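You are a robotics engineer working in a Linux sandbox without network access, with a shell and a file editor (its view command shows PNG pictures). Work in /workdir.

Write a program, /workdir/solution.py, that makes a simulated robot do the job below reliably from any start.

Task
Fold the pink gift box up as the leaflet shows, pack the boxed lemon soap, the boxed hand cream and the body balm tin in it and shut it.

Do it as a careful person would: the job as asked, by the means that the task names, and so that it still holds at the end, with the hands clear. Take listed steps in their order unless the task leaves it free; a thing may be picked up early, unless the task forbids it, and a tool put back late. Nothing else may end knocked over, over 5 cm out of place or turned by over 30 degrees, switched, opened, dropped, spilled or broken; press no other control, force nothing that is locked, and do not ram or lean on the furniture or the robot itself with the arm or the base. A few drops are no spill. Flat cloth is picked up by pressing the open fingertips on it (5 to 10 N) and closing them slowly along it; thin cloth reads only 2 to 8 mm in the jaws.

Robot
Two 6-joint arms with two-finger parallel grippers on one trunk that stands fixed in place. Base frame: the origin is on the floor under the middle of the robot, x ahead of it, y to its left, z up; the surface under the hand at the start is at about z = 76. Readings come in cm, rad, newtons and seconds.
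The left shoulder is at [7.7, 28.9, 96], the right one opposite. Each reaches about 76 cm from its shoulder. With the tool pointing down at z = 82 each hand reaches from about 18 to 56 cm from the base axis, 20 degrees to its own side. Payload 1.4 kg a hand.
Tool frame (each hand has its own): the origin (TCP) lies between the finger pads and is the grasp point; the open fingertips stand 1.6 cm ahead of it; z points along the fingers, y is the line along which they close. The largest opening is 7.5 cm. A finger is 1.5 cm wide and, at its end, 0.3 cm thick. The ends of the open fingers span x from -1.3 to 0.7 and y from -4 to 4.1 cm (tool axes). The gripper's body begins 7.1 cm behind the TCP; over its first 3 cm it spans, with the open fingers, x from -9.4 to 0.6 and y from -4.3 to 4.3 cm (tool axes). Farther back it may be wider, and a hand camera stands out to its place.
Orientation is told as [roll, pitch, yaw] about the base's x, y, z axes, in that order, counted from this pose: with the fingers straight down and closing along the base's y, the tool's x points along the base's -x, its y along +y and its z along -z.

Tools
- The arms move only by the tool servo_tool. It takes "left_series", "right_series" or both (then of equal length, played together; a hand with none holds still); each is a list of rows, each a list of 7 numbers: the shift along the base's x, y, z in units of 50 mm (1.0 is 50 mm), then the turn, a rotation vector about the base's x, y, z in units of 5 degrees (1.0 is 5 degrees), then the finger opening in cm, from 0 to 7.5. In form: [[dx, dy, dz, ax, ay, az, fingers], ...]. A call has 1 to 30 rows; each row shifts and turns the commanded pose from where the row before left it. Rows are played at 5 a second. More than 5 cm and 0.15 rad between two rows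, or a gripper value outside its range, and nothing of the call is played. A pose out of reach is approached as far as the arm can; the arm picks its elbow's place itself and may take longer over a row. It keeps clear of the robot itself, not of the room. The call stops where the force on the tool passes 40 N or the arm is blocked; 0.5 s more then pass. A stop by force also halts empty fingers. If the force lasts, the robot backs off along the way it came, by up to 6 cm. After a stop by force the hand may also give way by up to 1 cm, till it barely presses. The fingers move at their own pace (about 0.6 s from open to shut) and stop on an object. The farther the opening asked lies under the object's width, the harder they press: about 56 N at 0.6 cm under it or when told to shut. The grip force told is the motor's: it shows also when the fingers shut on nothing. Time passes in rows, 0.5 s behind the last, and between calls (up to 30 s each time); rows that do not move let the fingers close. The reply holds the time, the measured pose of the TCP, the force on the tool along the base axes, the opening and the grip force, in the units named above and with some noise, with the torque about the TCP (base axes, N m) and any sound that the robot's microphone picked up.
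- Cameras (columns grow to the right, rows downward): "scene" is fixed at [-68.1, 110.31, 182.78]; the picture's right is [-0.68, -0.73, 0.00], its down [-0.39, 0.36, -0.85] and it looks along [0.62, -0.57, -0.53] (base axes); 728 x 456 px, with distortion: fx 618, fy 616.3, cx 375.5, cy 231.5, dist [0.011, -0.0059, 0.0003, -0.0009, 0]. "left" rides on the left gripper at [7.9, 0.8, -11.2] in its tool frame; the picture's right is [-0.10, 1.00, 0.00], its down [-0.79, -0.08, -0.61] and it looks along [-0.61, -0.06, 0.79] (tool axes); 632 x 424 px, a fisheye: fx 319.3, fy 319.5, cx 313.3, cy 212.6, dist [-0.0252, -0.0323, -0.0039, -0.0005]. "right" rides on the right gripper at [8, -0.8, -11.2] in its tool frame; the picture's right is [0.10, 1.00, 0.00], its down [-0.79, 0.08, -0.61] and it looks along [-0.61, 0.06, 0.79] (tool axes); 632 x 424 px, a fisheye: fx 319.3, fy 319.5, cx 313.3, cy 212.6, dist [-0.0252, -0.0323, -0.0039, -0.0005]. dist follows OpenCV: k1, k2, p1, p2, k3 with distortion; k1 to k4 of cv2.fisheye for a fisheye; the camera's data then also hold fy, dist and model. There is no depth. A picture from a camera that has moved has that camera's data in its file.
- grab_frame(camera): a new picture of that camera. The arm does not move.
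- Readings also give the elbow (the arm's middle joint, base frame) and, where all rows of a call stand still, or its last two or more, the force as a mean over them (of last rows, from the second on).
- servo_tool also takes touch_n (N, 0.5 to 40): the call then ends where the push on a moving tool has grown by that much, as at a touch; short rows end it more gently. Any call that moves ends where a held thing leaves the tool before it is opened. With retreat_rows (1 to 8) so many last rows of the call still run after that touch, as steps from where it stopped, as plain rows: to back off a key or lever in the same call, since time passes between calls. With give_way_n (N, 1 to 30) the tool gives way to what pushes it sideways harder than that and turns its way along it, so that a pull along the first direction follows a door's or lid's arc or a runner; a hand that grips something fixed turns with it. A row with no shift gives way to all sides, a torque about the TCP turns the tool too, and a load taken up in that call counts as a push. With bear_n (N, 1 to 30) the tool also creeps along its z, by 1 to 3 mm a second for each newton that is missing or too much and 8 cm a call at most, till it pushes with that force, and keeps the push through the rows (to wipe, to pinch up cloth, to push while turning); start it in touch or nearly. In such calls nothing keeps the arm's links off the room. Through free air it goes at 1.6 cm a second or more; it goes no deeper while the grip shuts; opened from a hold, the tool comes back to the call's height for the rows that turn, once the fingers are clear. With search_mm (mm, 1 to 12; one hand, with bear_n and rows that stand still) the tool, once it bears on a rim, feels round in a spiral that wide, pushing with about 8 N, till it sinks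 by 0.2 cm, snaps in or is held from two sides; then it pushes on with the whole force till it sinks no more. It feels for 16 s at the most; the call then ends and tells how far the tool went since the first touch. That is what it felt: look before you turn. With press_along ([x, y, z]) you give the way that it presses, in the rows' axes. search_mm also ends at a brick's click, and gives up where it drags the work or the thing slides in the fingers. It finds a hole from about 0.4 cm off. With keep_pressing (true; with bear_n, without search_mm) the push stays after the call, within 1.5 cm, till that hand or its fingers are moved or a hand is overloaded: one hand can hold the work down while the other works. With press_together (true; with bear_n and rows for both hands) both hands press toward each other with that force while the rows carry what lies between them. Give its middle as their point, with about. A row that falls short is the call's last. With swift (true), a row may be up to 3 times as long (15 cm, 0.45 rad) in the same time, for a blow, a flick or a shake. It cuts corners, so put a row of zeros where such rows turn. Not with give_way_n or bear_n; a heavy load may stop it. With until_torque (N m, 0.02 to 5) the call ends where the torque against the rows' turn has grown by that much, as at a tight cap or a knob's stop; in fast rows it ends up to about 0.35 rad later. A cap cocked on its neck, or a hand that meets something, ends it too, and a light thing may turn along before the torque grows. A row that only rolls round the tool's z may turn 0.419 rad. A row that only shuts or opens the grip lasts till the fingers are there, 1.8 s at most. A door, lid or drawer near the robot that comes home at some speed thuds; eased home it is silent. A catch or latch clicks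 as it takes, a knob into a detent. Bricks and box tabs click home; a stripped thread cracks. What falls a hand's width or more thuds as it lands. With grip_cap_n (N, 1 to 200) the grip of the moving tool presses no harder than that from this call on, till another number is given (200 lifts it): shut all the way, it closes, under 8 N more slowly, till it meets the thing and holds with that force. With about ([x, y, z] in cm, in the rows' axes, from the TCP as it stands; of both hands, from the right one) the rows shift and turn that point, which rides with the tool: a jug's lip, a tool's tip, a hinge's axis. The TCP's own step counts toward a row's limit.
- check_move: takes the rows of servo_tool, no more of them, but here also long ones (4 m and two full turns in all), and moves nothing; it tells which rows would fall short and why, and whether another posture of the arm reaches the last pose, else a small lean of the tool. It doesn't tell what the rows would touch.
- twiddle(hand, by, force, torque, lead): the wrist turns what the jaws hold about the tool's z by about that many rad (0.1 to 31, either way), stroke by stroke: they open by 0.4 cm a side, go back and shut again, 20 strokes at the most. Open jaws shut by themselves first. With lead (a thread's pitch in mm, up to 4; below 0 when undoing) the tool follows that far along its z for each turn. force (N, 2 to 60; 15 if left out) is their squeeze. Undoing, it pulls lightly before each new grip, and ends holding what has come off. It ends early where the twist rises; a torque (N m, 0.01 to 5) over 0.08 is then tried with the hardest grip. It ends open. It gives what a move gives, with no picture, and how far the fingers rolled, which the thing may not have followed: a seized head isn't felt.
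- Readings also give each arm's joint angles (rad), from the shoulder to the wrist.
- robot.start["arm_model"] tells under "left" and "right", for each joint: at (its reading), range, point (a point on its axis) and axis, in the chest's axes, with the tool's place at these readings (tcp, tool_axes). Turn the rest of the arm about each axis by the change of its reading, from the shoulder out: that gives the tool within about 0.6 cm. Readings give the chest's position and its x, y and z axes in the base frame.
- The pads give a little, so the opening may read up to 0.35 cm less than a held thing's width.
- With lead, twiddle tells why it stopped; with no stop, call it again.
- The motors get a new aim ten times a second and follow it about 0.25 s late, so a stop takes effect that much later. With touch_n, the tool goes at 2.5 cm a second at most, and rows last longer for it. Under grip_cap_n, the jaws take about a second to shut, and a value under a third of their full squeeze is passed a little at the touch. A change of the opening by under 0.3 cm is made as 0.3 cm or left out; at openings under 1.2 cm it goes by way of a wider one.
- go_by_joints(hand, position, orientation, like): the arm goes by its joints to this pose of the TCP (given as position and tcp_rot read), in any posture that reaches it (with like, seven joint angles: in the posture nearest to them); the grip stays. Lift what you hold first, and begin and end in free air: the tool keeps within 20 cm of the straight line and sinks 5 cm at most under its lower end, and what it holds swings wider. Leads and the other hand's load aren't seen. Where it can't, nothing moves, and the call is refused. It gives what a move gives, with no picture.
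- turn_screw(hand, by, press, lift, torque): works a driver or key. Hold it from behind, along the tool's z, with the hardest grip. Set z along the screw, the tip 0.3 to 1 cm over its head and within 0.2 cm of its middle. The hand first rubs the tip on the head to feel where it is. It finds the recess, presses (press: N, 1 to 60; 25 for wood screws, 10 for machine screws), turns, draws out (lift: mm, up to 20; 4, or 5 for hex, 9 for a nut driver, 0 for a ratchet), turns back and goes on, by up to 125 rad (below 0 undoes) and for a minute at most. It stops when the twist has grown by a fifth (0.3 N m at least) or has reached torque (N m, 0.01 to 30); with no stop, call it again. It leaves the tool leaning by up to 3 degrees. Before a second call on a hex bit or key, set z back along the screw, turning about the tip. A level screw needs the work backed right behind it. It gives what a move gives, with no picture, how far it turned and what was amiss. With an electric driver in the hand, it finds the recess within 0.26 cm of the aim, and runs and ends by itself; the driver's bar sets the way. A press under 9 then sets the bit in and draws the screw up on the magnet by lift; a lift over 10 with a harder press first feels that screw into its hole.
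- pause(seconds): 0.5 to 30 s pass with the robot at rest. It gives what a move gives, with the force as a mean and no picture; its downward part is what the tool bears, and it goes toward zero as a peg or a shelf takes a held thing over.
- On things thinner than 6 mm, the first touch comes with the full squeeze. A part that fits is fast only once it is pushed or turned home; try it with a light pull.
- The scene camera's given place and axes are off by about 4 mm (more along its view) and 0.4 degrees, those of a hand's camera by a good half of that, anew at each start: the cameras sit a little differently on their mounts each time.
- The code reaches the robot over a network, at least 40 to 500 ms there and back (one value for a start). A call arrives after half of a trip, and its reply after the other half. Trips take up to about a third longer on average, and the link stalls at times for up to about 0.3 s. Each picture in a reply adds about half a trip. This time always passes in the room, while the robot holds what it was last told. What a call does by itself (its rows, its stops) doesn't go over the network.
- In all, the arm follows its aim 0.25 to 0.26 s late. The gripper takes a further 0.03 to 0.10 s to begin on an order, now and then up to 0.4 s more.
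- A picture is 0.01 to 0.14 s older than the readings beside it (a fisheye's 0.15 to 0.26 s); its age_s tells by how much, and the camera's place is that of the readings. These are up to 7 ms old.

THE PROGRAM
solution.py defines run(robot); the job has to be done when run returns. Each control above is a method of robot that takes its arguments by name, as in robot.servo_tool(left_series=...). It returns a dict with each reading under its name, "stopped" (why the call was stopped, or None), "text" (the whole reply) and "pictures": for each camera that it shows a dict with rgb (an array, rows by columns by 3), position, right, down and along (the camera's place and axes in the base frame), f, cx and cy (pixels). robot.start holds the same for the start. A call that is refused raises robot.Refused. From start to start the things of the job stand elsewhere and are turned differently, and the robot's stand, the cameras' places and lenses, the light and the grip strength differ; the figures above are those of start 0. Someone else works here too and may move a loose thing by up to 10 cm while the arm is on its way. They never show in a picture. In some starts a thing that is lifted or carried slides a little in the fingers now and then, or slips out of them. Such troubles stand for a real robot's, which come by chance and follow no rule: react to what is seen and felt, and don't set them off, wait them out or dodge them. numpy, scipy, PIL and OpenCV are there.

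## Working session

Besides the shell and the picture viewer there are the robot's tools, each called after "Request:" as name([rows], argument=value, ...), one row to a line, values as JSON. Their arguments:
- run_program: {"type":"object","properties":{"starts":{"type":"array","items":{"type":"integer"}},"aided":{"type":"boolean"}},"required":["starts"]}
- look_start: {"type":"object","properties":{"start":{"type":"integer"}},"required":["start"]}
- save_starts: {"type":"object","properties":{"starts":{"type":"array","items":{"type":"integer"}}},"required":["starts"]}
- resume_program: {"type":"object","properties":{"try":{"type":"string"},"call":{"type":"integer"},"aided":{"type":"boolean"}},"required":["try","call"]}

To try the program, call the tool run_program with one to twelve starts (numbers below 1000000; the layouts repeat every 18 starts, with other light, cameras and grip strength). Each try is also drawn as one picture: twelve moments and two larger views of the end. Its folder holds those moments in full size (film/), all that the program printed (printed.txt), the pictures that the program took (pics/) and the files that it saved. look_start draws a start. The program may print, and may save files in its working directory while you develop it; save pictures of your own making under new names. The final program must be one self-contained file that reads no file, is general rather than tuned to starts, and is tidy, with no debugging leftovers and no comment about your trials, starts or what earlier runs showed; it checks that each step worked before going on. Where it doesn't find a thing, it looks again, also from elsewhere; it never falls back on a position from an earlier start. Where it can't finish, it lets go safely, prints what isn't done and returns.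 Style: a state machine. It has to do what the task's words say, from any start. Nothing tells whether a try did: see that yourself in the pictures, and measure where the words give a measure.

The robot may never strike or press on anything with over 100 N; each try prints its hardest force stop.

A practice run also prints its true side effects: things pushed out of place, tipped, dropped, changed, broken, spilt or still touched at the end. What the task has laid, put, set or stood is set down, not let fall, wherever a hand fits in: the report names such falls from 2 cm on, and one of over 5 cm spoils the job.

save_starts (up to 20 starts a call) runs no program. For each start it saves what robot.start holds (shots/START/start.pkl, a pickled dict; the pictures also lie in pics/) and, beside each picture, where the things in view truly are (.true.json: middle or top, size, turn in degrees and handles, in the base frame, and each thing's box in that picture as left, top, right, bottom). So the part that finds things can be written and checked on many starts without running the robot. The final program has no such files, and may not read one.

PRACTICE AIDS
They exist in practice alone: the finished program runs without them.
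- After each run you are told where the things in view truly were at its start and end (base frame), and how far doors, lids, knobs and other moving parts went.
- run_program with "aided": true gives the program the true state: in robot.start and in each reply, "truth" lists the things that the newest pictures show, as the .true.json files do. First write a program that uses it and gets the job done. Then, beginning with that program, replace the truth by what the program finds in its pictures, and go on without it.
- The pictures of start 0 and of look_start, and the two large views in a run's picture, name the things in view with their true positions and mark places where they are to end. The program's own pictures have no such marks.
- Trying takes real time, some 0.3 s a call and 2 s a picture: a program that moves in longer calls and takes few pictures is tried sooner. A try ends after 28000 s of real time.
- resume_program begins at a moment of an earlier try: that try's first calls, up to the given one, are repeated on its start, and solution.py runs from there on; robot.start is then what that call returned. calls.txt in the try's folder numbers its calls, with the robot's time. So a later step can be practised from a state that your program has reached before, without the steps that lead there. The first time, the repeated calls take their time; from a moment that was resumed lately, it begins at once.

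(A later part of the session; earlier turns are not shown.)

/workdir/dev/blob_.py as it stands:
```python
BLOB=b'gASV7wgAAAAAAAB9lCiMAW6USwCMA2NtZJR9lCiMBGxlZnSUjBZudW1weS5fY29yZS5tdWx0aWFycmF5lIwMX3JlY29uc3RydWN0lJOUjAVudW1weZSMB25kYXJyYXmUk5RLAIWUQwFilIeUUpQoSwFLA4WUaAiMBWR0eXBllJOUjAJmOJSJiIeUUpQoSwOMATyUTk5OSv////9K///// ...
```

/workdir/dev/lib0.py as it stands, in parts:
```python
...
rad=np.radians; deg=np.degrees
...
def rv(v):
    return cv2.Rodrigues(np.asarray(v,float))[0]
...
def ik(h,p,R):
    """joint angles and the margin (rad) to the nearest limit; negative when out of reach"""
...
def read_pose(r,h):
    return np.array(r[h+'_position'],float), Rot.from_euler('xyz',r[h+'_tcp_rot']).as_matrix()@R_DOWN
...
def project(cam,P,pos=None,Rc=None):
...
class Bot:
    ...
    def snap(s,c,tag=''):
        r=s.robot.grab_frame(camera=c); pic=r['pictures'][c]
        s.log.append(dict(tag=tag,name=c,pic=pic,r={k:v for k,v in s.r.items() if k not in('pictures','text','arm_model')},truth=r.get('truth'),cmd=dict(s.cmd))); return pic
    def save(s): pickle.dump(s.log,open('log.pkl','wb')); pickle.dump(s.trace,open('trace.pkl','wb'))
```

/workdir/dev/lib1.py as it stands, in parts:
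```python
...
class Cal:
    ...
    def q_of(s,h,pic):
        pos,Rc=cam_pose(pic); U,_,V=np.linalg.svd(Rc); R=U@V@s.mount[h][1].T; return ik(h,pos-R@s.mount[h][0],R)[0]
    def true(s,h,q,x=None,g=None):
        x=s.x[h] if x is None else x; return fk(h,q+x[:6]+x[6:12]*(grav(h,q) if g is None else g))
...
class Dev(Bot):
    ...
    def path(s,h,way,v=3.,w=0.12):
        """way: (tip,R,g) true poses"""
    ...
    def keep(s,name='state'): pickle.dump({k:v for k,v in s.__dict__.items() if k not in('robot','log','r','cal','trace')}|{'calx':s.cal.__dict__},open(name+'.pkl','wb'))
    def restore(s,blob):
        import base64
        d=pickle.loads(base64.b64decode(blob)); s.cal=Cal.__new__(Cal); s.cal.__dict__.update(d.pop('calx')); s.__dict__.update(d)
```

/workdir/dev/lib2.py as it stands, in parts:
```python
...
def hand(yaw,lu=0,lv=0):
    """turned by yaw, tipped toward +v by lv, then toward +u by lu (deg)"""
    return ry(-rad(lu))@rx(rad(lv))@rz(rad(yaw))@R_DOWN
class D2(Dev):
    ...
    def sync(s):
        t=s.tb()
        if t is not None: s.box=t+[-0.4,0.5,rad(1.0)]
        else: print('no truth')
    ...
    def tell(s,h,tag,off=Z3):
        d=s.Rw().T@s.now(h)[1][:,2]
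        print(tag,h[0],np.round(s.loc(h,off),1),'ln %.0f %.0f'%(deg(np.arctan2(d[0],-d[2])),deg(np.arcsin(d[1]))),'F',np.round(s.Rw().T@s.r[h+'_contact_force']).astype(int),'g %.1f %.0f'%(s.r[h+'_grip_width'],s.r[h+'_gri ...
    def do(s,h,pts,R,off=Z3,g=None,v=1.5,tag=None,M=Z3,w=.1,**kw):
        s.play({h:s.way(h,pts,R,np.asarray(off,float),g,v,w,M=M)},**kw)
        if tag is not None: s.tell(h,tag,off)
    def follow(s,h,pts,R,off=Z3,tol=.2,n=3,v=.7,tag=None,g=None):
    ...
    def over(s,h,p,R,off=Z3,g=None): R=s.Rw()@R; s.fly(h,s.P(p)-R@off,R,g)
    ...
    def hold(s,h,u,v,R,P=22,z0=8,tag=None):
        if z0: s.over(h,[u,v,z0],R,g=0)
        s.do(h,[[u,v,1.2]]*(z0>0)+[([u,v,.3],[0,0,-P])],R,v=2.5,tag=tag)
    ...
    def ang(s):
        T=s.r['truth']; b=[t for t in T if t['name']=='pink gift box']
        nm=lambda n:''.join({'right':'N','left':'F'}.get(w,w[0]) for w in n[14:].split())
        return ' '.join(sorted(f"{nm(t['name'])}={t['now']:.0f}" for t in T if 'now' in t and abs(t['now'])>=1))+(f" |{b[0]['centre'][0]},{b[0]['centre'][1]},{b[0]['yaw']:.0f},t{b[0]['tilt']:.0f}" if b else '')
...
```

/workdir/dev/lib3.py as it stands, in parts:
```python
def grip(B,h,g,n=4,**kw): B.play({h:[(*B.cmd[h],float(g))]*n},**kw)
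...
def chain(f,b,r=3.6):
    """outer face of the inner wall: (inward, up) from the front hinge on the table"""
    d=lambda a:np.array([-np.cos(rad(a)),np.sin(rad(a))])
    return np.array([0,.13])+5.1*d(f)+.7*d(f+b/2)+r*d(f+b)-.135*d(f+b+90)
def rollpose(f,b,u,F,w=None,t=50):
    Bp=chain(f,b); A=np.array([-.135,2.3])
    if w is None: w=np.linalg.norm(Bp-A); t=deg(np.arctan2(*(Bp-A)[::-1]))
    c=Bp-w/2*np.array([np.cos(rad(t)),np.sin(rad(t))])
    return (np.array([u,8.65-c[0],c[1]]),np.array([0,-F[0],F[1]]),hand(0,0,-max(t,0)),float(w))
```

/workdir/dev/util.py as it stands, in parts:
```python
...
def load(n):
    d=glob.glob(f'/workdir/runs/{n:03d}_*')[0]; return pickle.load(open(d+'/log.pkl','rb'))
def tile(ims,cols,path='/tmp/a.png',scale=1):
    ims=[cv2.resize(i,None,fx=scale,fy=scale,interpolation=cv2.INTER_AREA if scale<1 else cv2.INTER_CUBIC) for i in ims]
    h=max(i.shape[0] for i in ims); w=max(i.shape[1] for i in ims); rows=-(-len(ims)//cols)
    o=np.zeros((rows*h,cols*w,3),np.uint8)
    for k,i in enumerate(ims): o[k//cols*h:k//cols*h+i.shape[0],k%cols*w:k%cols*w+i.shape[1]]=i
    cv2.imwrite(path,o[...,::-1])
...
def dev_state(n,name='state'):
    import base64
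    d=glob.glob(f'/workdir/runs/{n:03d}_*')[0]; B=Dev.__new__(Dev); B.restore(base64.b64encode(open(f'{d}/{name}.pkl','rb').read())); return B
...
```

Request:
resume_program(try="025_start5", call=256, aided=true)

```text
start 5: the program ran to its end; ended at 619 s after 36 calls; force stops 0; side effects: none; picture: runs/026_start5/film.png
truly, at the start (base frame, cm): pink gift box middle [35.7, -5.3, 76.1], turned -178.0 degrees; boxed lemon soap middle [58.9, 0.0, 78.3], turned -98.0 degrees; pink gift box inside top [35.7, -5.4, 76.3], turned -178.0 degrees; boxed hand cream middle [56.5, -13.8, 78.3], turned -98.0 degrees; body balm tin middle [54.4, -26.2, 78.2], turned -100.0 degrees; pink gift box right front ear middle [23.5, 5.5, 76.1], turned to -0.0 degrees (shut 90.0, open 0.0); pink gift box back wall middle [36.2, -16.5, 76.1], turned to -0.0 degrees (shut 90.0, open 0.0); pink gift box lid middle [36.6, -27.2, 76.1], turned to 0.0 degrees (shut 90.0, open 0.0); pink gift box front wall middle [35.2, 6.0, 76.1], turned to -0.0 degrees (shut 90.0, open 0.0); pink gift box wall top middle [35.1, 8.8, 76.1], turned to -0.0 degrees (shut 90.0, open 0.0); pink gift box right side middle [24.0, -5.8, 76.1], turned to 0.0 degrees (shut 90.0, open 0.0); pink gift box right lid wing middle [26.0, -28.0, 76.1], turned to 0.0 degrees (shut 90.0, open 0.0); pink gift box right back ear middle [24.5, -16.9, 76.1], turned to 0.0 degrees (shut 90.0, open 0.0); pink gift box inner wall middle [35.0, 11.7, 76.1], turned to -0.0 degrees (shut 90.0, open 0.0); pink gift box left lid wing middle [47.3, -27.0, 76.1], turned to 0.0 degrees (shut 90.0, open 0.0); pink gift box left back ear middle [47.9, -15.9, 76.1], turned to 0.0 degrees (shut 90.0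, open 0.0)
truly, at the end (base frame, cm): pink gift box middle [33.8, -10.7, 76.2], turned 179.0 degrees; boxed lemon soap middle [58.9, 0.0, 78.3], turned -98.0 degrees; pink gift box inside top [33.8, -10.8, 76.3], turned 179.0 degrees; boxed hand cream middle [56.5, -13.8, 78.3], turned -98.0 degrees; body balm tin middle [54.4, -26.2, 78.2], turned -100.0 degrees; pink gift box inner wall middle [34.1, 6.2, 76.6], turned to 9.5 degrees (shut 90.0, open 0.0); pink gift box wall top middle [34.0, 3.4, 76.2], turned to 0.9 degrees (shut 90.0, open 0.0); pink gift box front wall middle [34.0, 0.6, 76.2], turned to -0.1 degrees (shut 90.0, open 0.0); pink gift box right front ear middle [27.0, -1.6, 79.3], turned to 77.4 degrees (shut 90.0, open 0.0); pink gift box left front ear middle [40.8, -1.0, 78.9], turned to 61.1 degrees (shut 90.0, open 0.0); pink gift box right back ear middle [26.6, -19.5, 79.3], turned to 78.2 degrees (shut 90.0, open 0.0); pink gift box lid middle [33.5, -32.6, 76.1], turned to 0.0 degrees (shut 90.0, open 0.0); pink gift box back wall middle [33.7, -21.9, 76.1], turned to 0.0 degrees (shut 90.0, open 0.0); pink gift box right side middle [24.1, -10.5, 78.6], turned to 76.1 degrees (shut 90.0, open 0.0); pink gift box right lid wing middle [22.8, -32.8, 76.2], turned to 0.2 degrees (shut 90.0, open 0.0); pink gift box left back ear middle [40.3, -19.7, 78.9], turned to 77.5 degrees (shut 90.0, open 0.0)
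truly, parts that move: pink gift box right front ear turns from 90 (shut) to 0 (open) degrees: -0 at the start, -9.7 to 149.6 on the way, 77.4 at the end; pink gift box back wall turns from 90 (shut) to 0 (open) degrees: -0 at the start, -1.3 to 0.4 on the way, 0 at the end; pink gift box lid turns from 90 (shut) to 0 (open) degrees: 0 at the start, -0.7 to 0.3 on the way, 0 at the end; pink gift box front wall turns from 90 (shut) to 0 (open) degrees: -0 at the start, -0.3 to 1.2 on the way, -0.1 at the end; pink gift box wall top turns from 90 (shut) to 0 (open) degrees: -0 at the start, -0 to 12 on the way, 0.9 at the end; pink gift box right side turns from 90 (shut) to 0 (open) degrees: 0 at the start, 0 to 139.8 on the way, 76.1 at the end; pink gift box right lid wing turns from 90 (shut) to 0 (open) degrees: 0 at the start, 0 to 0.2 on the way, 0.2 at the end; pink gift box right back ear turns from 90 (shut) to 0 (open) degrees: 0 at the start, -9.7 to 150.6 on the way, 78.2 at the end
pinched r [-8.9 -2.2  3. ] ln 1 0 F [1 0 1] g 0.2 57 Fbe=78 Ffe=61 Fs=85 Nbe=78 Nfe=78 Ns=89 |34.6,-3.5,-178,t0
moved3 r [-9.2 -2.1  3. ] ln -0 0 F [ 0 -1  1] g 0.2 57 Fbe=78 Ffe=61 Fs=85 Nbe=78 Nfe=78 Ns=90 |33.8,-11.4,179,t0
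shut l [-1.4 12.9  0.4] ln -1 -3 F [-2 -1 24] g 6.1 12 Ffe=62 Fs=85 Nbe=78 Nfe=78 Ns=76 |33.8,-11.0,179,t0
10 l [-1.5 12.9  0.4] ln -1 9 F [ 0  0 23] g 6.0 9 Fbe=78 Ffe=62 Fs=85 Nbe=78 Nfe=78 Ns=76 iw=7 wt=8 |33.8,-11.0,179,t0
20 l [-1.4 13.9  0.4] ln -1 21 F [ 0  1 23] g 5.2 10 Fbe=78 Ffe=62 Fs=85 Nbe=78 Nfe=78 Ns=76 iw=14 wt=12 |33.8,-11.0,179,t0
28 l [-1.5 14.   0.5] ln -1 27 F [-2  1 24] g 5.1 8 Fbe=78 Ffe=58 Fs=85 Nbe=78 Nfe=78 Ns=76 iw=20 wt=12 |33.8,-11.0,179,t0
off l [-1.1 13.2  5.6] ln -1 29 F [-1  2  0] g 7.5 0 Fbe=78 Ffe=61 Nbe=78 Nfe=77 Ns=76 iw=4 |33.8,-11.1,179,t0
shut l [-1.3 12.9  0.4] ln -1 -3 F [-2  0 24] g 6.1 12 Ffe=61 Fs=85 Nbe=78 Nfe=77 Ns=76 iw=4 |33.8,-10.6,179,t0
15 l [-1.5 12.8  0.4] ln -1 14 F [-1 -1 24] g 6.0 12 Ffe=61 Fs=85 Nbe=78 Nfe=77 Ns=76 iw=17 wt=9 |33.8,-10.6,179,t0
28 l [-1.5 13.9  0.5] ln -1 29 F [-3  2 24] g 5.0 15 Ffe=57 Fs=86 Nbe=78 Nfe=77 Ns=76 iw=31 wt=9 |33.8,-10.6,179,t0
off l [-1.2 13.3  5.5] ln -1 29 F [-1  2 -1] g 7.5 0 Fbe=78 Ffe=61 Nbe=78 Nfe=77 Ns=76 iw=10 |33.8,-10.7,179,t0
```

```bash
cd /workdir/dev; cat > e14.py <<'EOF'
def run(robot):
    B=D2(robot); B.restore(BLOB); h='left'; u=-1.5; R=hand(0,0,-50)
    B.over(h,[u,21,5],R,g=0); B.hold('right',-1.5,-4,hand(0,0,35),20); B.sync()
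    B.follow(h,[[u,20.5,.45]],R,v=2,tag='down')
    B.do(h,[([u,19.2,.25],[0,-1,-1]),([u,18,.25],[0,-3,-1])],R,v=.5,tag='under')
    P=lambda f,b,F,w=None,t=50:rollpose(f,b,u,F,w,t)
    B.do(h,[P(8,12,(3,2.5),0),P(20,15,(3,3),0)],R,v=.6,tag=20)
    B.do(h,[P(35,20,(3,2.5),0),P(50,25,(3.5,1.5),0)],R,v=.8,tag=50)
    B.do(h,[P(70,30,(3.5,0),4),P(88,35,(3.5,-1),6)],R,v=.8,tag=88); B.snap('scene'); B.snap('right')
    B.do(h,[P(90,55,(4,-3),6),P(90,72,(4,-4))],R,v=.6,tag='b72')
    for b in (95,120,145,165):
        B.do(h,[P(90,b-12,(5,-5)),P(90,b,(5,-5))],R,v=.4,w=.06,tag=f'b{b}')
    B.snap('right')
    p=[u,8.3,2.3]; B.do(h,[(p,[0,-4,-4],hand(0),0.)],R,v=.4,w=.06); grip(B,h,0,2); B.tell(h,'shut'); B.snap('right'); B.snap(h)
    B.keep(); B.save()
EOF
python3 blob.py 26; ./mk.sh lib0.py lib1.py lib2.py lib3.py blob_.py e14.py && python3 mock.py; tail -1 ../runs/026_start5/calls.txt
```

```text
built
mock ok 15 calls
292 618.4 s grab_frame
```

Request:
resume_program(try="026_start5", call=292, aided=true)

```text
start 5: the program ran to its end; ended at 654 s after 22 calls; force stops 0; side effects: gb box is still touched; gb box left back ear is still touched; picture: runs/027_start5/film.png
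truly, at the start (base frame, cm): pink gift box middle [35.7, -5.3, 76.1], turned -178.0 degrees; boxed lemon soap middle [58.9, 0.0, 78.3], turned -98.0 degrees; pink gift box inside top [35.7, -5.4, 76.3], turned -178.0 degrees; boxed hand cream middle [56.5, -13.8, 78.3], turned -98.0 degrees; body balm tin middle [54.4, -26.2, 78.2], turned -100.0 degrees; pink gift box right front ear middle [23.5, 5.5, 76.1], turned to -0.0 degrees (shut 90.0, open 0.0); pink gift box back wall middle [36.2, -16.5, 76.1], turned to -0.0 degrees (shut 90.0, open 0.0); pink gift box lid middle [36.6, -27.2, 76.1], turned to 0.0 degrees (shut 90.0, open 0.0); pink gift box front wall middle [35.2, 6.0, 76.1], turned to -0.0 degrees (shut 90.0, open 0.0); pink gift box wall top middle [35.1, 8.8, 76.1], turned to -0.0 degrees (shut 90.0, open 0.0); pink gift box right side middle [24.0, -5.8, 76.1], turned to 0.0 degrees (shut 90.0, open 0.0); pink gift box right lid wing middle [26.0, -28.0, 76.1], turned to 0.0 degrees (shut 90.0, open 0.0); pink gift box right back ear middle [24.5, -16.9, 76.1], turned to 0.0 degrees (shut 90.0, open 0.0); pink gift box inner wall middle [35.0, 11.7, 76.1], turned to -0.0 degrees (shut 90.0, open 0.0); pink gift box left lid wing middle [47.3, -27.0, 76.1], turned to 0.0 degrees (shut 90.0, open 0.0); pink gift box left back ear middle [47.9, -15.9, 76.1], turned to 0.0 degrees (shut 90.0, open 0.0)
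truly, at the end (base frame, cm): pink gift box middle [34.5, -10.6, 76.1], turned 179.0 degrees; boxed lemon soap middle [58.9, 0.0, 78.3], turned -98.0 degrees; pink gift box inside top [34.5, -10.8, 76.3], turned 179.0 degrees; boxed hand cream middle [56.5, -13.8, 78.3], turned -98.0 degrees; body balm tin middle [54.4, -26.2, 78.2], turned -100.0 degrees; pink gift box back wall middle [34.3, -21.9, 76.1], turned to 0.2 degrees (shut 90.0, open 0.0); pink gift box front wall middle [34.7, 0.6, 76.2], turned to -0.0 degrees (shut 90.0, open 0.0); pink gift box right back ear middle [27.3, -19.4, 79.3], turned to 78.1 degrees (shut 90.0, open 0.0); pink gift box right front ear middle [27.6, -1.6, 79.3], turned to 77.4 degrees (shut 90.0, open 0.0); pink gift box left front ear middle [41.1, -1.0, 78.6], turned to 61.4 degrees (shut 90.0, open 0.0); pink gift box wall top middle [34.7, 3.5, 76.3], turned to 17.1 degrees (shut 90.0, open 0.0); pink gift box left back ear middle [40.6, -19.8, 78.6], turned to 74.7 degrees (shut 90.0, open 0.0); pink gift box right side middle [24.7, -10.5, 78.6], turned to 76.1 degrees (shut 90.0, open 0.0); pink gift box inner wall middle [34.7, 6.0, 77.5], turned to 11.0 degrees (shut 90.0, open 0.0); pink gift box left side middle [43.5, -10.8, 78.7], turned to 92.1 degrees (shut 90.0, open 0.0); pink gift box lid middle [34.1, -32.6, 76.2], turned to -0.1 degrees (shut 90.0, open 0.0)
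truly, parts that move: pink gift box right front ear turns from 90 (shut) to 0 (open) degrees: -0 at the start, -0 to 77.6 on the way, 77.4 at the end; pink gift box back wall turns from 90 (shut) to 0 (open) degrees: -0 at the start, -0.5 to 2.7 on the way, 0.2 at the end; pink gift box lid turns from 90 (shut) to 0 (open) degrees: 0 at the start, -0.1 to 0.3 on the way, -0.1 at the end; pink gift box front wall turns from 90 (shut) to 0 (open) degrees: -0 at the start, -0.3 to 1.9 on the way, -0 at the end; pink gift box wall top turns from 90 (shut) to 0 (open) degrees: -0 at the start, -0 to 17.2 on the way, 17.1 at the end; pink gift box right side turns from 90 (shut) to 0 (open) degrees: 0 at the start, 0 to 89.9 on the way, 76.1 at the end; pink gift box right lid wing turns from 90 (shut) to 0 (open) degrees: 0 at the start, 0 to 0.2 on the way, 0.2 at the end; pink gift box right back ear turns from 90 (shut) to 0 (open) degrees: 0 at the start, 0 to 78.4 on the way, 78.1 at the end
down3 l [-1.4 20.4  0.3] ln 0 -50 F [0 1 0] g 0.0 44 Fbe=76 Ffe=61 Fs=92 Nbe=78 Nfe=77 Ns=76 iw=10 |34.3,-10.7,179,t0
under l [-1.4 18.5  0.3] ln -0 -50 F [0 2 1] g 0.0 44 Fbe=76 Ffe=61 Fs=92 Nbe=78 Nfe=77 Ns=76 iw=12 wt=2 |34.3,-10.7,179,t0
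20 l [-1.4 17.1  4.1] ln -1 -51 F [ 2  2 -4] g 0.0 44 Fbe=76 Ffe=61 Fs=91 Nbe=78 Nfe=77 Ns=76 bw=3 fw=2 iw=29 wt=14 |34.3,-10.7,179,t3
50 l [-1.4 12.9  8.5] ln -1 -52 F [ 0 -1 -1] g 0.0 44 Fbe=75 Ffe=61 Fs=92 Nbe=78 Nfe=77 Ns=76 iw=11 wt=17 |34.4,-10.6,179,t0
88 l [-1.6  8.4  7.2] ln -1 -52 F [-1  0  1] g 6.0 0 Fbe=75 Ffe=61 Fs=92 Nbe=78 Nfe=77 Ns=76 iw=11 wt=17 |34.4,-10.6,179,t0
b72 l [-1.8  7.1  4. ] ln -0 -49 F [-1  0  1] g 6.0 0 Fbe=75 Ffe=61 Fs=92 Nbe=78 Nfe=77 Ns=76 iw=11 wt=17 |34.4,-10.6,179,t0
b95 l [-1.6  6.3  3.6] ln -0 -38 F [-3  1  1] g 5.4 0 Fbe=75 Ffe=61 Fs=92 Nbe=78 Nfe=77 Ns=76 iw=11 wt=17 |34.4,-10.6,179,t0
b120 l [-1.2  5.6  3.1] ln 1 -25 F [-1  2  0] g 4.4 0 Fbe=75 Ffe=61 Fs=92 Nbe=78 Nfe=77 Ns=76 iw=11 wt=17 |34.4,-10.6,179,t0
b145 l [-0.8  4.8  2.3] ln 1 -11 F [-2  2  0] g 2.9 0 Fbe=75 Ffe=61 Fs=92 Nbe=78 Nfe=77 Ns=76 iw=11 wt=17 |34.5,-10.6,179,t0
b165 l [-0.5  4.7  2. ] ln 2 -7 F [ 1 -1  1] g 1.9 0 Fbe=75 Ffe=61 Fs=92 Nbe=78 Nfe=77 Ns=76 iw=11 wt=17 |34.5,-10.6,179,t0
shut l [-0.9  5.7  1.7] ln 1 -5 F [ 0 -2 -1] g 0.0 39 Fbe=75 Ffe=61 Fs=92 Nbe=78 Nfe=77 Ns=76 iw=11 wt=17 |34.5,-10.6,179,t0
```

```bash
cd /workdir/dev; cat > geo.py <<'EOF'
def both(half): return np.array(half+[(-u,v) for u,v in half[::-1]],float)
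# name: (parent, a point of the crease, direction away from it, outline), all on the flat blank
PANELS={'base':(None,(0,0),(0,0),both([(9.15,-8.65),(9.15,8.65)])),
 'fw':('base',(0,8.65),(0,1),both([(8.9,8.65),(8.9,13.75)])),
 'wt':('fw',(0,13.75),(0,1),both([(8.8,13.75),(8.8,14.45)])),
 'iw':('wt',(0,14.45),(0,1),both([(8.63,14.45),(8.63,19.38)])),
 'bw':('base',(0,-8.65),(0,-1),both([(8.9,-13.76),(8.9,-8.65)])),
 'l':('bw',(0,-13.76),(0,-1),both([(8.7,-30.03),(8.7,-13.76)])),
 'lf':('l',(0,-30.03),(0,-1),both([(7.03,-34.3),(8.24,-30.03)]))}
for n,su in (('F',1),('N',-1)):
    PANELS[n+'s']=('base',(9.15*su,0),(su,0),np.array([(9.15,-8.3),(14.29,-8.3),(14.29,8.3),(9.15,8.3)])*[su,1])
    for m,sv in (('f',1),('b',-1)):
        PANELS[n+m+'e']=(n+'s',(0,8.35*sv),(0,sv),np.array([(9.5,8.35),(14.12,8.35),(14.12,12.2),(13.1,14.28),(9.5,14.28)])*[su,sv])
    PANELS[n+'lw']=('l',(8.7*su,0),(su,0),np.array([(8.7,-14.3),(10.33,-15.15),(11.85,-16.87),(13,-19.2),(13,-27.78),(8.7,-29.43)])*[su,1])
def frames(ang):
    out={'base':(np.eye(3),np.array([0,0,.135]))}
    for n,(par,p,d,_) in PANELS.items():
        if par:
            R=rv(rad(ang.get(n,0))*np.array([d[1],-d[0],0])); p=np.array([*p,0.]); R0,t0=out[par]; out[n]=(R0@R,t0+R0@(p-R@p))
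    return out
def grid(poly,step=.4):
    lo,hi=poly.min(0),poly.max(0); G=np.stack(np.meshgrid(np.arange(lo[0],hi[0],step),np.arange(lo[1],hi[1],step)),-1).reshape(-1,2)
    G=[g for g in G if cv2.pointPolygonTest(poly.astype(np.float32),(float(g[0]),float(g[1])),False)>0]
    for a,b in zip(poly,np.roll(poly,-1,0)): G+=list(np.linspace(a,b,int(np.linalg.norm(b-a)/step)+2))
    return np.c_[G,np.zeros(len(G))]
GRID={n:grid(v[3]) for n,v in PANELS.items()}
def hand_dist(P,w):
    """signed distances of points (tool axes, from the fingertips) to fingers, body and camera"""
    x,y,b=P[...,0],np.abs(P[...,1])-w/2,-P[...,2]
    def d(*t): t=np.array(t); return np.linalg.norm(np.maximum(t,0),axis=0)+np.minimum(t.max(0),0)
    fin=d(np.maximum(-b,b-8.8),np.maximum(x-.67-.06*b,(-.54-.73*b-x)/1.24),np.maximum(-y,y-.27-.13*b))
    body=d(np.maximum(8.76-b,b-22),np.maximum(x-1,-9.4-x),np.abs(P[...,1])-5)
    cam=d(np.maximum(11.3-b,b-17),np.maximum(x-10.8,-x),np.abs(P[...,1])-3)
    return fin,body,cam
def clear(ang,p,R,w,skip=('base',)):
    F=frames(ang); o=[]
    for n in PANELS:
        if n in skip: continue
        D=hand_dist((GRID[n]@F[n][0].T+F[n][1]-p)@R,w); k=int(np.argmin([d.min() for d in D])); o.append((round(float(D[k].min())-.135,1),n,'fbc'[k]))
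    return sorted(o)[:3]
EOF
cat > /tmp/c.py <<'EOF'
exec(open('/workdir/dev/lib0.py').read()); exec(open('/workdir/dev/lib1.py').read()); exec(open('/workdir/dev/lib2.py').read()); exec(open('/workdir/dev/geo.py').read())
A=dict(Fs=85,Ns=76,Ffe=78,Nfe=78,Fbe=78,Nbe=78)
for p,a in [((-1.5,-4),(0,0,35)),((-2,-1),(0,0,35)),((-3,-1),(0,0,30)),((-2,-2),(0,0,30)),((-2,0),(0,0,40)),((0,-2),(90,0,30)),((0,-2),(45,0,30))]:
    print(p,a,clear(A,np.array([*p,.27]),hand(*a),0))
print(clear(A,np.array([0,3,.27]),hand(0,0,-35),0))
EOF
python3 /tmp/c.py
```

```text
(-1.5, -4) (0, 0, 35) [(0.6, 'Fbe', 'f'), (1.8, 'Nbe', 'f'), (2.7, 'Fs', 'b')]
(-2, -1) (0, 0, 35) [(-0.3, 'Fbe', 'b'), (1.2, 'Nbe', 'b'), (2.1, 'Fs', 'b')]
(-3, -1) (0, 0, 30) [(0.1, 'Fbe', 'b'), (0.3, 'Nbe', 'b'), (3.2, 'Fs', 'b')]
(-2, -2) (0, 0, 30) [(0.6, 'Fbe', 'b'), (1.4, 'Nbe', 'b'), (2.4, 'Fs', 'b')]
(-2, 0) (0, 0, 40) [(-1.2, 'Fbe', 'b'), (0.9, 'Nbe', 'b'), (2.0, 'Fs', 'b')]
(0, -2) (90, 0, 30) [(2.7, 'Fbe', 'b'), (2.7, 'Nbe', 'b'), (4.4, 'l', 'c')]
(0, -2) (45, 0, 30) [(1.3, 'Fbe', 'b'), (2.7, 'Nbe', 'c'), (3.3, 'Fs', 'b')]
[(0.6, 'Ffe', 'f'), (1.5, 'Fs', 'b'), (3.1, 'Nfe', 'c')]
```

```bash
cd /workdir/dev; cat > /tmp/v.py <<'EOF'
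import sys; sys.path.insert(0,'/workdir/dev')
from util import *
L=load(27); print([(e['name']) for e in L]); tile([L[0]['pic']['rgb'][60:330,200:600],L[1]['pic']['rgb'],L[3]['pic']['rgb'],L[4]['pic']['rgb']],2)
EOF
python3 /tmp/v.py
```

```text
['scene', 'right', 'right', 'right', 'left']
```

View /tmp/a.png

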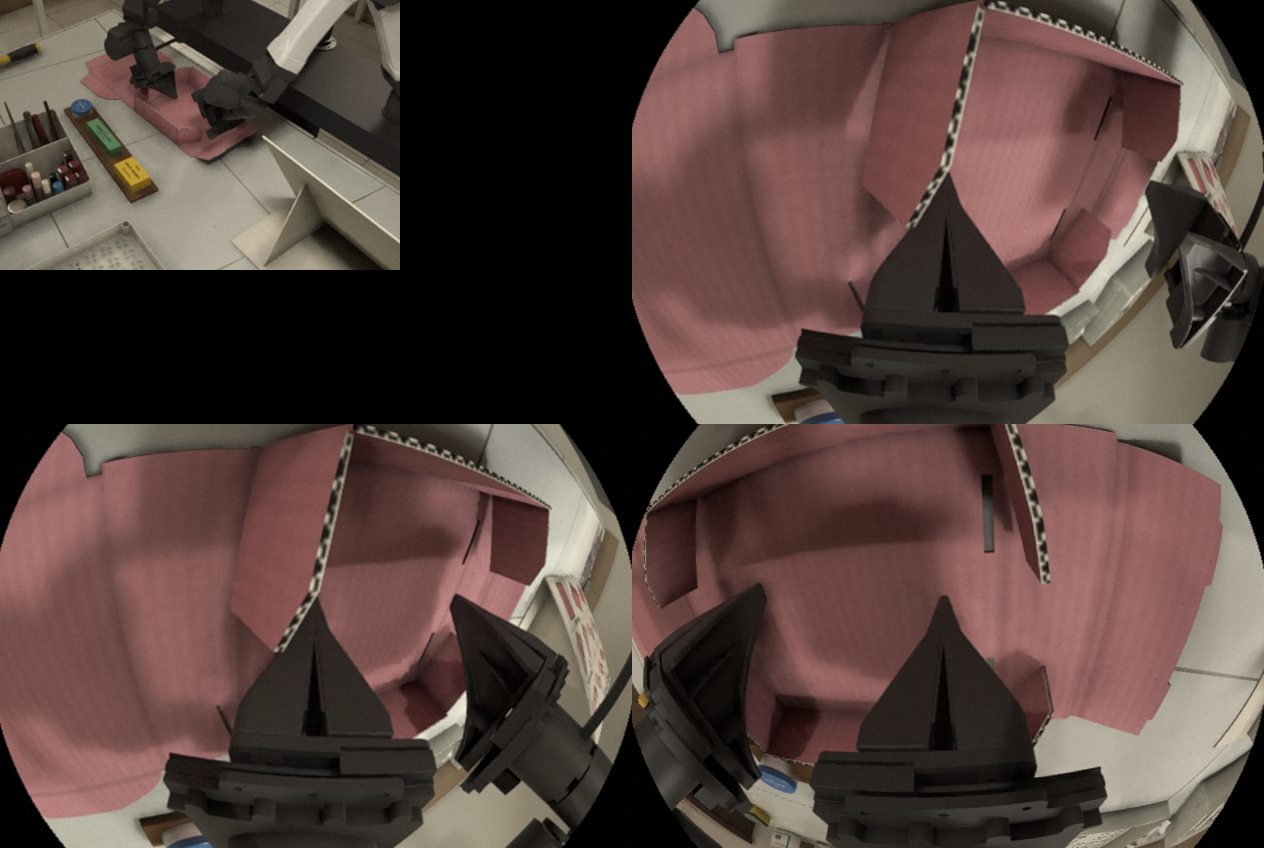

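```bash
cd /workdir/dev; cat > /tmp/v.py <<'EOF'
import sys; sys.path.insert(0,'/workdir/dev')
from util import *
L=load(27); B=dev_state(27)
e=L[4]; pic=e['pic']; h='left'; x=B.cal.x[h]; t=B.cal.mount[h][0]+x[12:15]; R=rv(x[15:18])@B.cal.mount[h][1]
g=pic['rgb'].astype(int); dark=(g[...,0]-g[...,1]<14)&(g.sum(2)<200)
for b in np.arange(0,12,.75):
    ys=np.arange(0,6,.02); P=np.c_[np.full(len(ys),.67+.02*b),ys,np.full(len(ys),1.6-b)]
    o=[]
    for s in (1,-1):
        uv=project(pic,P*[1,s,1],t,R).round().astype(int); uv[:,1]=uv[:,1].clip(0,423); d=dark[uv[:,1],uv[:,0].clip(0,631)]; o.append(ys[np.argmin(d)])
    print(b,np.round(o,2))
# other hand seen from the right camera
ims=[]
for e,o in ((L[3],'left'),(L[4],'right')):
    h=e['name']; pos,Rc=B.cal.cam(h,B.cal.q_of(h,e['pic'])); p,Rt=B.cal.true(o,ik(o,*read_pose(e['r'],o))[0]); im=cv2.resize(e['pic']['rgb'],None,fx=3,fy=3,interpolation=cv2.INTER_CUBIC); im=(255*(im/255.)**.5).astype(np.uint8)
    sg=1 if o=='right' else -1
    for b in range(0,13,2):
        for xx in range(-10,2,1):
            for yy,c in ((0,(0,255,0)),):
                uv=project(e['pic'],p+Rt@np.array([xx,yy,1.66-b]),pos,Rc)*3+1; cv2.circle(im,tuple(uv.round().astype(int)),2 if xx%5 else 4,c,-1)
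    ims.append(im[400:1270,1200:] if o=='left' else im[400:1270,:696])
tile(ims,2)
EOF
python3 /tmp/v.py
```

```text
0.0 [0. 0.]
0.75 [0.18 0.22]
1.5 [0.34 0.36]
2.25 [0.48 0.5 ]
3.0 [0.62 0.66]
3.75 [0.94 0.94]
4.5 [1.26 1.26]
5.25 [1.58 1.56]
6.0 [1.88 1.86]
6.75 [2.18 2.22]
7.5 [2.28 2.32]
8.25 [2.28 3.36]
9.0 [2.2  3.48]
9.75 [3.86 3.18]
10.5 [2.76 2.68]
11.25 [2.   2.34]
```

View /tmp/a.png

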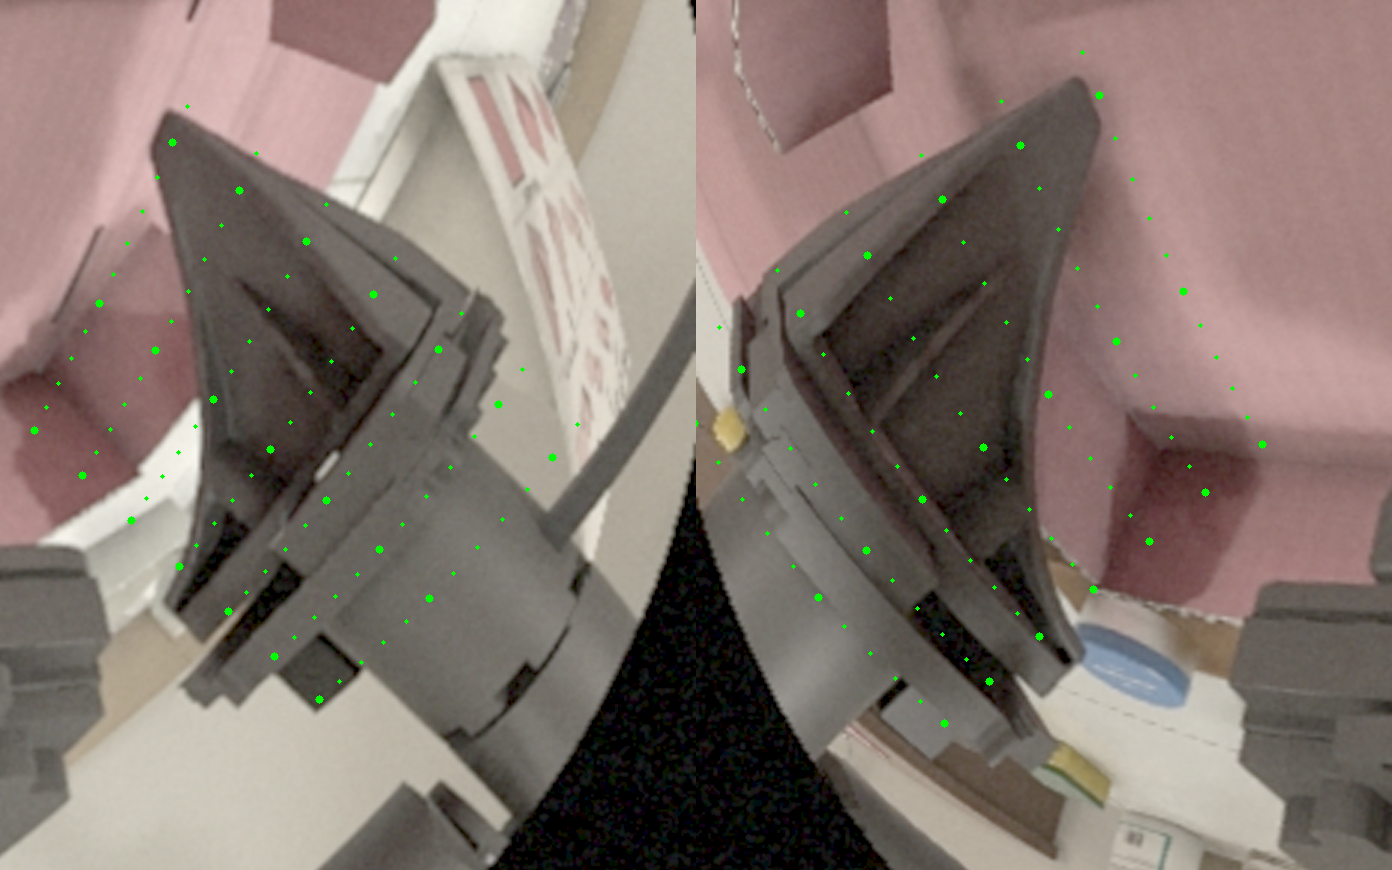

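```bash
cd /workdir/dev; python3 - <<'EOF'
s=open('geo.py').read()
a=s.index("    fin=d("); b=s.index("    return fin,body,cam")
s=s[:a]+"""    fin=np.minimum(d(np.maximum(-b,b-3),np.maximum(x-.67-.06*b,(-.54-.73*b-x)/1.24),np.maximum(-y,y-.27-.13*b)),
                   d(np.maximum(3-b,b-8),np.maximum(x-1,np.maximum((-2.73-1.7*(b-3)-x)/1.97,-9.2-x)),np.maximum(-y,np.maximum((y-.66-.42*(b-3))/1.08,y-2.3))))
    body=np.minimum(d(np.maximum(7.6-b,b-10.8),np.maximum(x-.7,-9.4-x),np.abs(P[...,1])-4.4),d(np.maximum(10-b,b-22),np.hypot(x+4.4,P[...,1])-3.3))
    cam=d(np.maximum(11.3-b,b-17),np.maximum(x-10.8,-x),np.abs(P[...,1])-2.6)
"""+s[b:]
open('geo.py','w').write(s)
EOF
cat > /tmp/c.py <<'EOF'
exec(open('/workdir/dev/lib0.py').read()); exec(open('/workdir/dev/lib1.py').read()); exec(open('/workdir/dev/lib2.py').read()); exec(open('/workdir/dev/geo.py').read())
A=dict(Fs=85,Ns=76,Ffe=78,Nfe=78,Fbe=78,Nbe=78)
for p,a in [((-1.5,-4),(0,0,35)),((-3,-2),(0,0,20)),((-4,-2),(0,0,20)),((0,-2),(90,0,30)),((0,-2),(90,0,40)),((0,-1),(90,0,35)),((0,-2),(45,0,30)),((0,-2),(60,0,35))]:
    print(p,a,clear(A,np.array([*p,.27]),hand(*a),0))
print(clear(A,np.array([0,3,.27]),hand(0,0,-35),0))
EOF
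python3 /tmp/c.py
python3 - <<'EOF'
s=open('/workdir/dev/e14.py').read()
s=s.replace("B.hold('right',-1.5,-4,hand(0,0,35),20)","B.hold('right',0,-1.5,hand(90,0,36),22)")
open('/workdir/dev/e14.py','w').write(s)
EOF
./mk.sh lib0.py lib1.py lib2.py lib3.py blob_.py e14.py && python3 mock.py
```

```text
(-1.5, -4) (0, 0, 35) [(-1.0, 'Fbe', 'f'), (1.5, 'Nbe', 'f'), (1.7, 'Fs', 'f')]
(-3, -2) (0, 0, 20) [(0.5, 'Fbe', 'b'), (1.1, 'Nbe', 'b'), (3.2, 'Fs', 'b')]
(-4, -2) (0, 0, 20) [(0.6, 'Fbe', 'b'), (0.8, 'Nbe', 'b'), (4.1, 'Fs', 'b')]
(0, -2) (90, 0, 30) [(3.1, 'Fbe', 'b'), (3.1, 'Nbe', 'b'), (4.4, 'l', 'c')]
(0, -2) (90, 0, 40) [(1.6, 'Nbe', 'b'), (1.7, 'l', 'c'), (1.8, 'Fbe', 'b')]
(0, -1) (90, 0, 35) [(2.8, 'Nbe', 'c'), (2.9, 'Fbe', 'c'), (3.1, 'l', 'c')]
(0, -2) (45, 0, 30) [(1.2, 'Fbe', 'b'), (2.7, 'Nbe', 'c'), (2.8, 'Fs', 'b')]
(0, -2) (60, 0, 35) [(0.8, 'Fbe', 'b'), (2.6, 'Nbe', 'c'), (3.1, 'l', 'c')]
[(-0.7, 'Ffe', 'f'), (0.2, 'Fs', 'f'), (3.1, 'Nfe', 'c')]
built
mock ok 15 calls
```

Request:
resume_program(try="026_start5", call=292, aided=true)

```text
start 5: the program ran to its end; ended at 655 s after 21 calls; force stops 0; side effects: gb box is still touched; gb box front is still touched; gb box roll is still touched; gb box inner is still touched; picture: runs/028_start5/film.png
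truly, at the start (base frame, cm): pink gift box middle [35.7, -5.3, 76.1], turned -178.0 degrees; boxed lemon soap middle [58.9, 0.0, 78.3], turned -98.0 degrees; pink gift box inside top [35.7, -5.4, 76.3], turned -178.0 degrees; boxed hand cream middle [56.5, -13.8, 78.3], turned -98.0 degrees; body balm tin middle [54.4, -26.2, 78.2], turned -100.0 degrees; pink gift box right front ear middle [23.5, 5.5, 76.1], turned to -0.0 degrees (shut 90.0, open 0.0); pink gift box back wall middle [36.2, -16.5, 76.1], turned to -0.0 degrees (shut 90.0, open 0.0); pink gift box lid middle [36.6, -27.2, 76.1], turned to 0.0 degrees (shut 90.0, open 0.0); pink gift box front wall middle [35.2, 6.0, 76.1], turned to -0.0 degrees (shut 90.0, open 0.0); pink gift box wall top middle [35.1, 8.8, 76.1], turned to -0.0 degrees (shut 90.0, open 0.0); pink gift box right side middle [24.0, -5.8, 76.1], turned to 0.0 degrees (shut 90.0, open 0.0); pink gift box right lid wing middle [26.0, -28.0, 76.1], turned to 0.0 degrees (shut 90.0, open 0.0); pink gift box right back ear middle [24.5, -16.9, 76.1], turned to 0.0 degrees (shut 90.0, open 0.0); pink gift box inner wall middle [35.0, 11.7, 76.1], turned to -0.0 degrees (shut 90.0, open 0.0); pink gift box left lid wing middle [47.3, -27.0, 76.1], turned to 0.0 degrees (shut 90.0, open 0.0); pink gift box left back ear middle [47.9, -15.9, 76.1], turned to 0.0 degrees (shut 90.0, open 0.0)
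truly, at the end (base frame, cm): pink gift box middle [33.8, -10.7, 76.1], turned 179.0 degrees; boxed lemon soap middle [58.9, 0.0, 78.3], turned -98.0 degrees; pink gift box inside top [33.8, -10.9, 76.3], turned 179.0 degrees; boxed hand cream middle [56.5, -13.8, 78.3], turned -98.0 degrees; body balm tin middle [54.4, -26.2, 78.2], turned -100.0 degrees; pink gift box wall top middle [34.0, -2.0, 81.6], turned to -4.7 degrees (shut 90.0, open 0.0); pink gift box front wall middle [34.0, -2.0, 78.7], turned to 90.1 degrees (shut 90.0, open 0.0); pink gift box inner wall middle [34.0, -1.8, 84.4], turned to 1.2 degrees (shut 90.0, open 0.0); pink gift box right front ear middle [26.8, -2.2, 79.5], turned to 89.7 degrees (shut 90.0, open 0.0); pink gift box left front ear middle [40.9, -2.5, 79.4], turned to 89.7 degrees (shut 90.0, open 0.0); pink gift box back wall middle [33.7, -21.9, 76.1], turned to 0.1 degrees (shut 90.0, open 0.0); pink gift box right back ear middle [26.4, -19.5, 79.4], turned to 78.1 degrees (shut 90.0, open 0.0); pink gift box left back ear middle [40.8, -19.7, 79.3], turned to 77.5 degrees (shut 90.0, open 0.0); pink gift box right side middle [23.9, -10.5, 78.6], turned to 71.7 degrees (shut 90.0, open 0.0); pink gift box left side middle [43.6, -10.9, 78.6], turned to 75.1 degrees (shut 90.0, open 0.0); pink gift box lid middle [33.5, -32.6, 76.2], turned to -0.1 degrees (shut 90.0, open 0.0)
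truly, parts that move: pink gift box right front ear turns from 90 (shut) to 0 (open) degrees: -0 at the start, -0 to 89.8 on the way, 89.7 at the end; pink gift box back wall turns from 90 (shut) to 0 (open) degrees: -0 at the start, -0 to 0.1 on the way, 0.1 at the end; pink gift box lid turns from 90 (shut) to 0 (open) degrees: 0 at the start, -0.1 to 0 on the way, -0.1 at the end; pink gift box front wall turns from 90 (shut) to 0 (open) degrees: -0 at the start, -0.1 to 90.2 on the way, 90.1 at the end; pink gift box wall top turns from 90 (shut) to 0 (open) degrees: -0 at the start, -4.9 to 8.8 on the way, -4.7 at the end; pink gift box right side turns from 90 (shut) to 0 (open) degrees: 0 at the start, 0 to 76.1 on the way, 71.7 at the end; pink gift box right lid wing turns from 90 (shut) to 0 (open) degrees: 0 at the start, 0 to 0.2 on the way, 0.2 at the end; pink gift box right back ear turns from 90 (shut) to 0 (open) degrees: 0 at the start, 0 to 78.2 on the way, 78.1 at the end
down2 l [-1.6 20.6  0.4] ln -0 -50 F [-1  0  1] g 0.0 44 Fbe=78 Ffe=61 Fs=85 Nbe=78 Nfe=77 Ns=76 iw=10 |33.8,-10.7,179,t0
under l [-1.4 18.4  0.3] ln -0 -50 F [0 2 0] g 0.0 44 Fbe=78 Ffe=61 Fs=85 Nbe=78 Nfe=77 Ns=76 iw=12 wt=2 |33.8,-10.7,179,t0
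20 l [-1.3 16.7  4.7] ln -1 -52 F [ 0  1 -3] g 0.0 44 Fbe=78 Ffe=62 Fs=83 Nbe=78 Nfe=77 Ns=76 fw=18 iw=22 wt=9 |33.8,-10.7,179,t0
50 l [-1.5 13.1  8.4] ln -2 -52 F [ 0  2 -2] g 0.0 44 Fbe=78 Ffe=75 Fs=75 Nbe=78 Nfe=77 Ns=76 fw=48 iw=22 wt=9 |33.8,-10.7,179,t0
88 l [-1.3  9.2  7.2] ln -0 -50 F [-1  6  4] g 6.0 1 Fbe=78 Ffe=79 Fs=75 Nbe=78 Nfe=79 Ns=74 fw=59 iw=12 wt=2 |33.8,-10.7,179,t0
b72 l [-1.4  7.5  4.3] ln 0 -49 F [0 5 3] g 6.3 1 Fbe=78 Ffe=78 Fs=75 Nbe=78 Nfe=78 Ns=72 fw=55 iw=12 wt=1 |33.8,-10.7,179,t0
b95 l [-1.4  7.5  3.5] ln 0 -36 F [-3  7  6] g 5.4 4 Fbe=78 Ffe=78 Fs=75 Nbe=78 Nfe=78 Ns=72 fw=54 iw=22 wt=6 |33.8,-10.7,179,t0
b120 l [-1.3  7.4  3.4] ln 1 -21 F [-3  6  6] g 4.2 3 Fbe=78 Ffe=83 Fs=75 Nbe=78 Nfe=81 Ns=72 fw=68 iw=14 |33.8,-10.7,179,t0
b145 l [-1.3  7.3  3.2] ln 0 -6 F [-2  6  6] g 2.9 3 Fbe=78 Ffe=88 Fs=75 Nbe=78 Nfe=87 Ns=72 fw=84 iw=6 wt=-5 |33.8,-10.7,179,t0
b165 l [-1.3  7.5  3.1] ln 1 -1 F [-3  6  8] g 1.9 3 Fbe=78 Ffe=89 Fs=75 Nbe=78 Nfe=89 Ns=72 fw=89 iw=5 wt=-4 |33.8,-10.7,179,t0
shut l [-1.2  8.2  3.1] ln 1 -0 F [-1  2  8] g 0.2 57 Fbe=78 Ffe=90 Fs=75 Nbe=78 Nfe=90 Ns=72 fw=90 iw=1 wt=-5 |33.8,-10.7,179,t0
```

```bash
cd /workdir/dev; python3 - <<'EOF'
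s=open('lib3.py').read()
s=s.replace("def rollpose(f,b,u,F,w=None,t=50):\n    Bp=chain(f,b)","def rollpose(f,b,u,F,w=None,t=50,r=2.8):\n    Bp=chain(f,b,r)")
open('lib3.py','w').write(s)
s=open('e14.py').read()
s=s.replace("P=lambda f,b,F,w=None,t=50:rollpose(f,b,u,F,w,t)","P=lambda f,b,F,w=None,r=2.8:rollpose(f,b,u,F,w,50,r)")
s=s.replace("P(8,12,(3,2.5),0),P(20,15,(3,3),0)","P(8,15,(2,2),0,3.7),P(20,25,(2,2.5),0,3.5)").replace("P(35,20,(3,2.5),0),P(50,25,(3.5,1.5),0)","P(35,28,(2.5,2),0,3),P(50,30,(3,1),0,2.6)")
s=s.replace("B.do(h,[P(70,30,(3.5,0),4),P(88,35,(3.5,-1),6)],R,v=.8,tag=88)","B.do(h,[P(70,35,(5,-1),0,2.6),P(85,40,(5,-2),0,2.6)],R,v=.8,tag=85); B.do(h,[P(85,42,(5,-2),5,2.6)],R,v=.4,tag='open')").replace("P(90,55,(4,-3),6),P(90,72,(4,-4))","P(90,55,(6,-4),5.5),P(90,75,(6,-6))").replace("(5,-5)","(5,-7)")
s=s.replace("B.snap('scene'); ","")
open('e14.py','w').write(s)
EOF
./mk.sh lib0.py lib1.py lib2.py lib3.py blob_.py e14.py && python3 mock.py
```

```text
built
mock ok 16 calls
```

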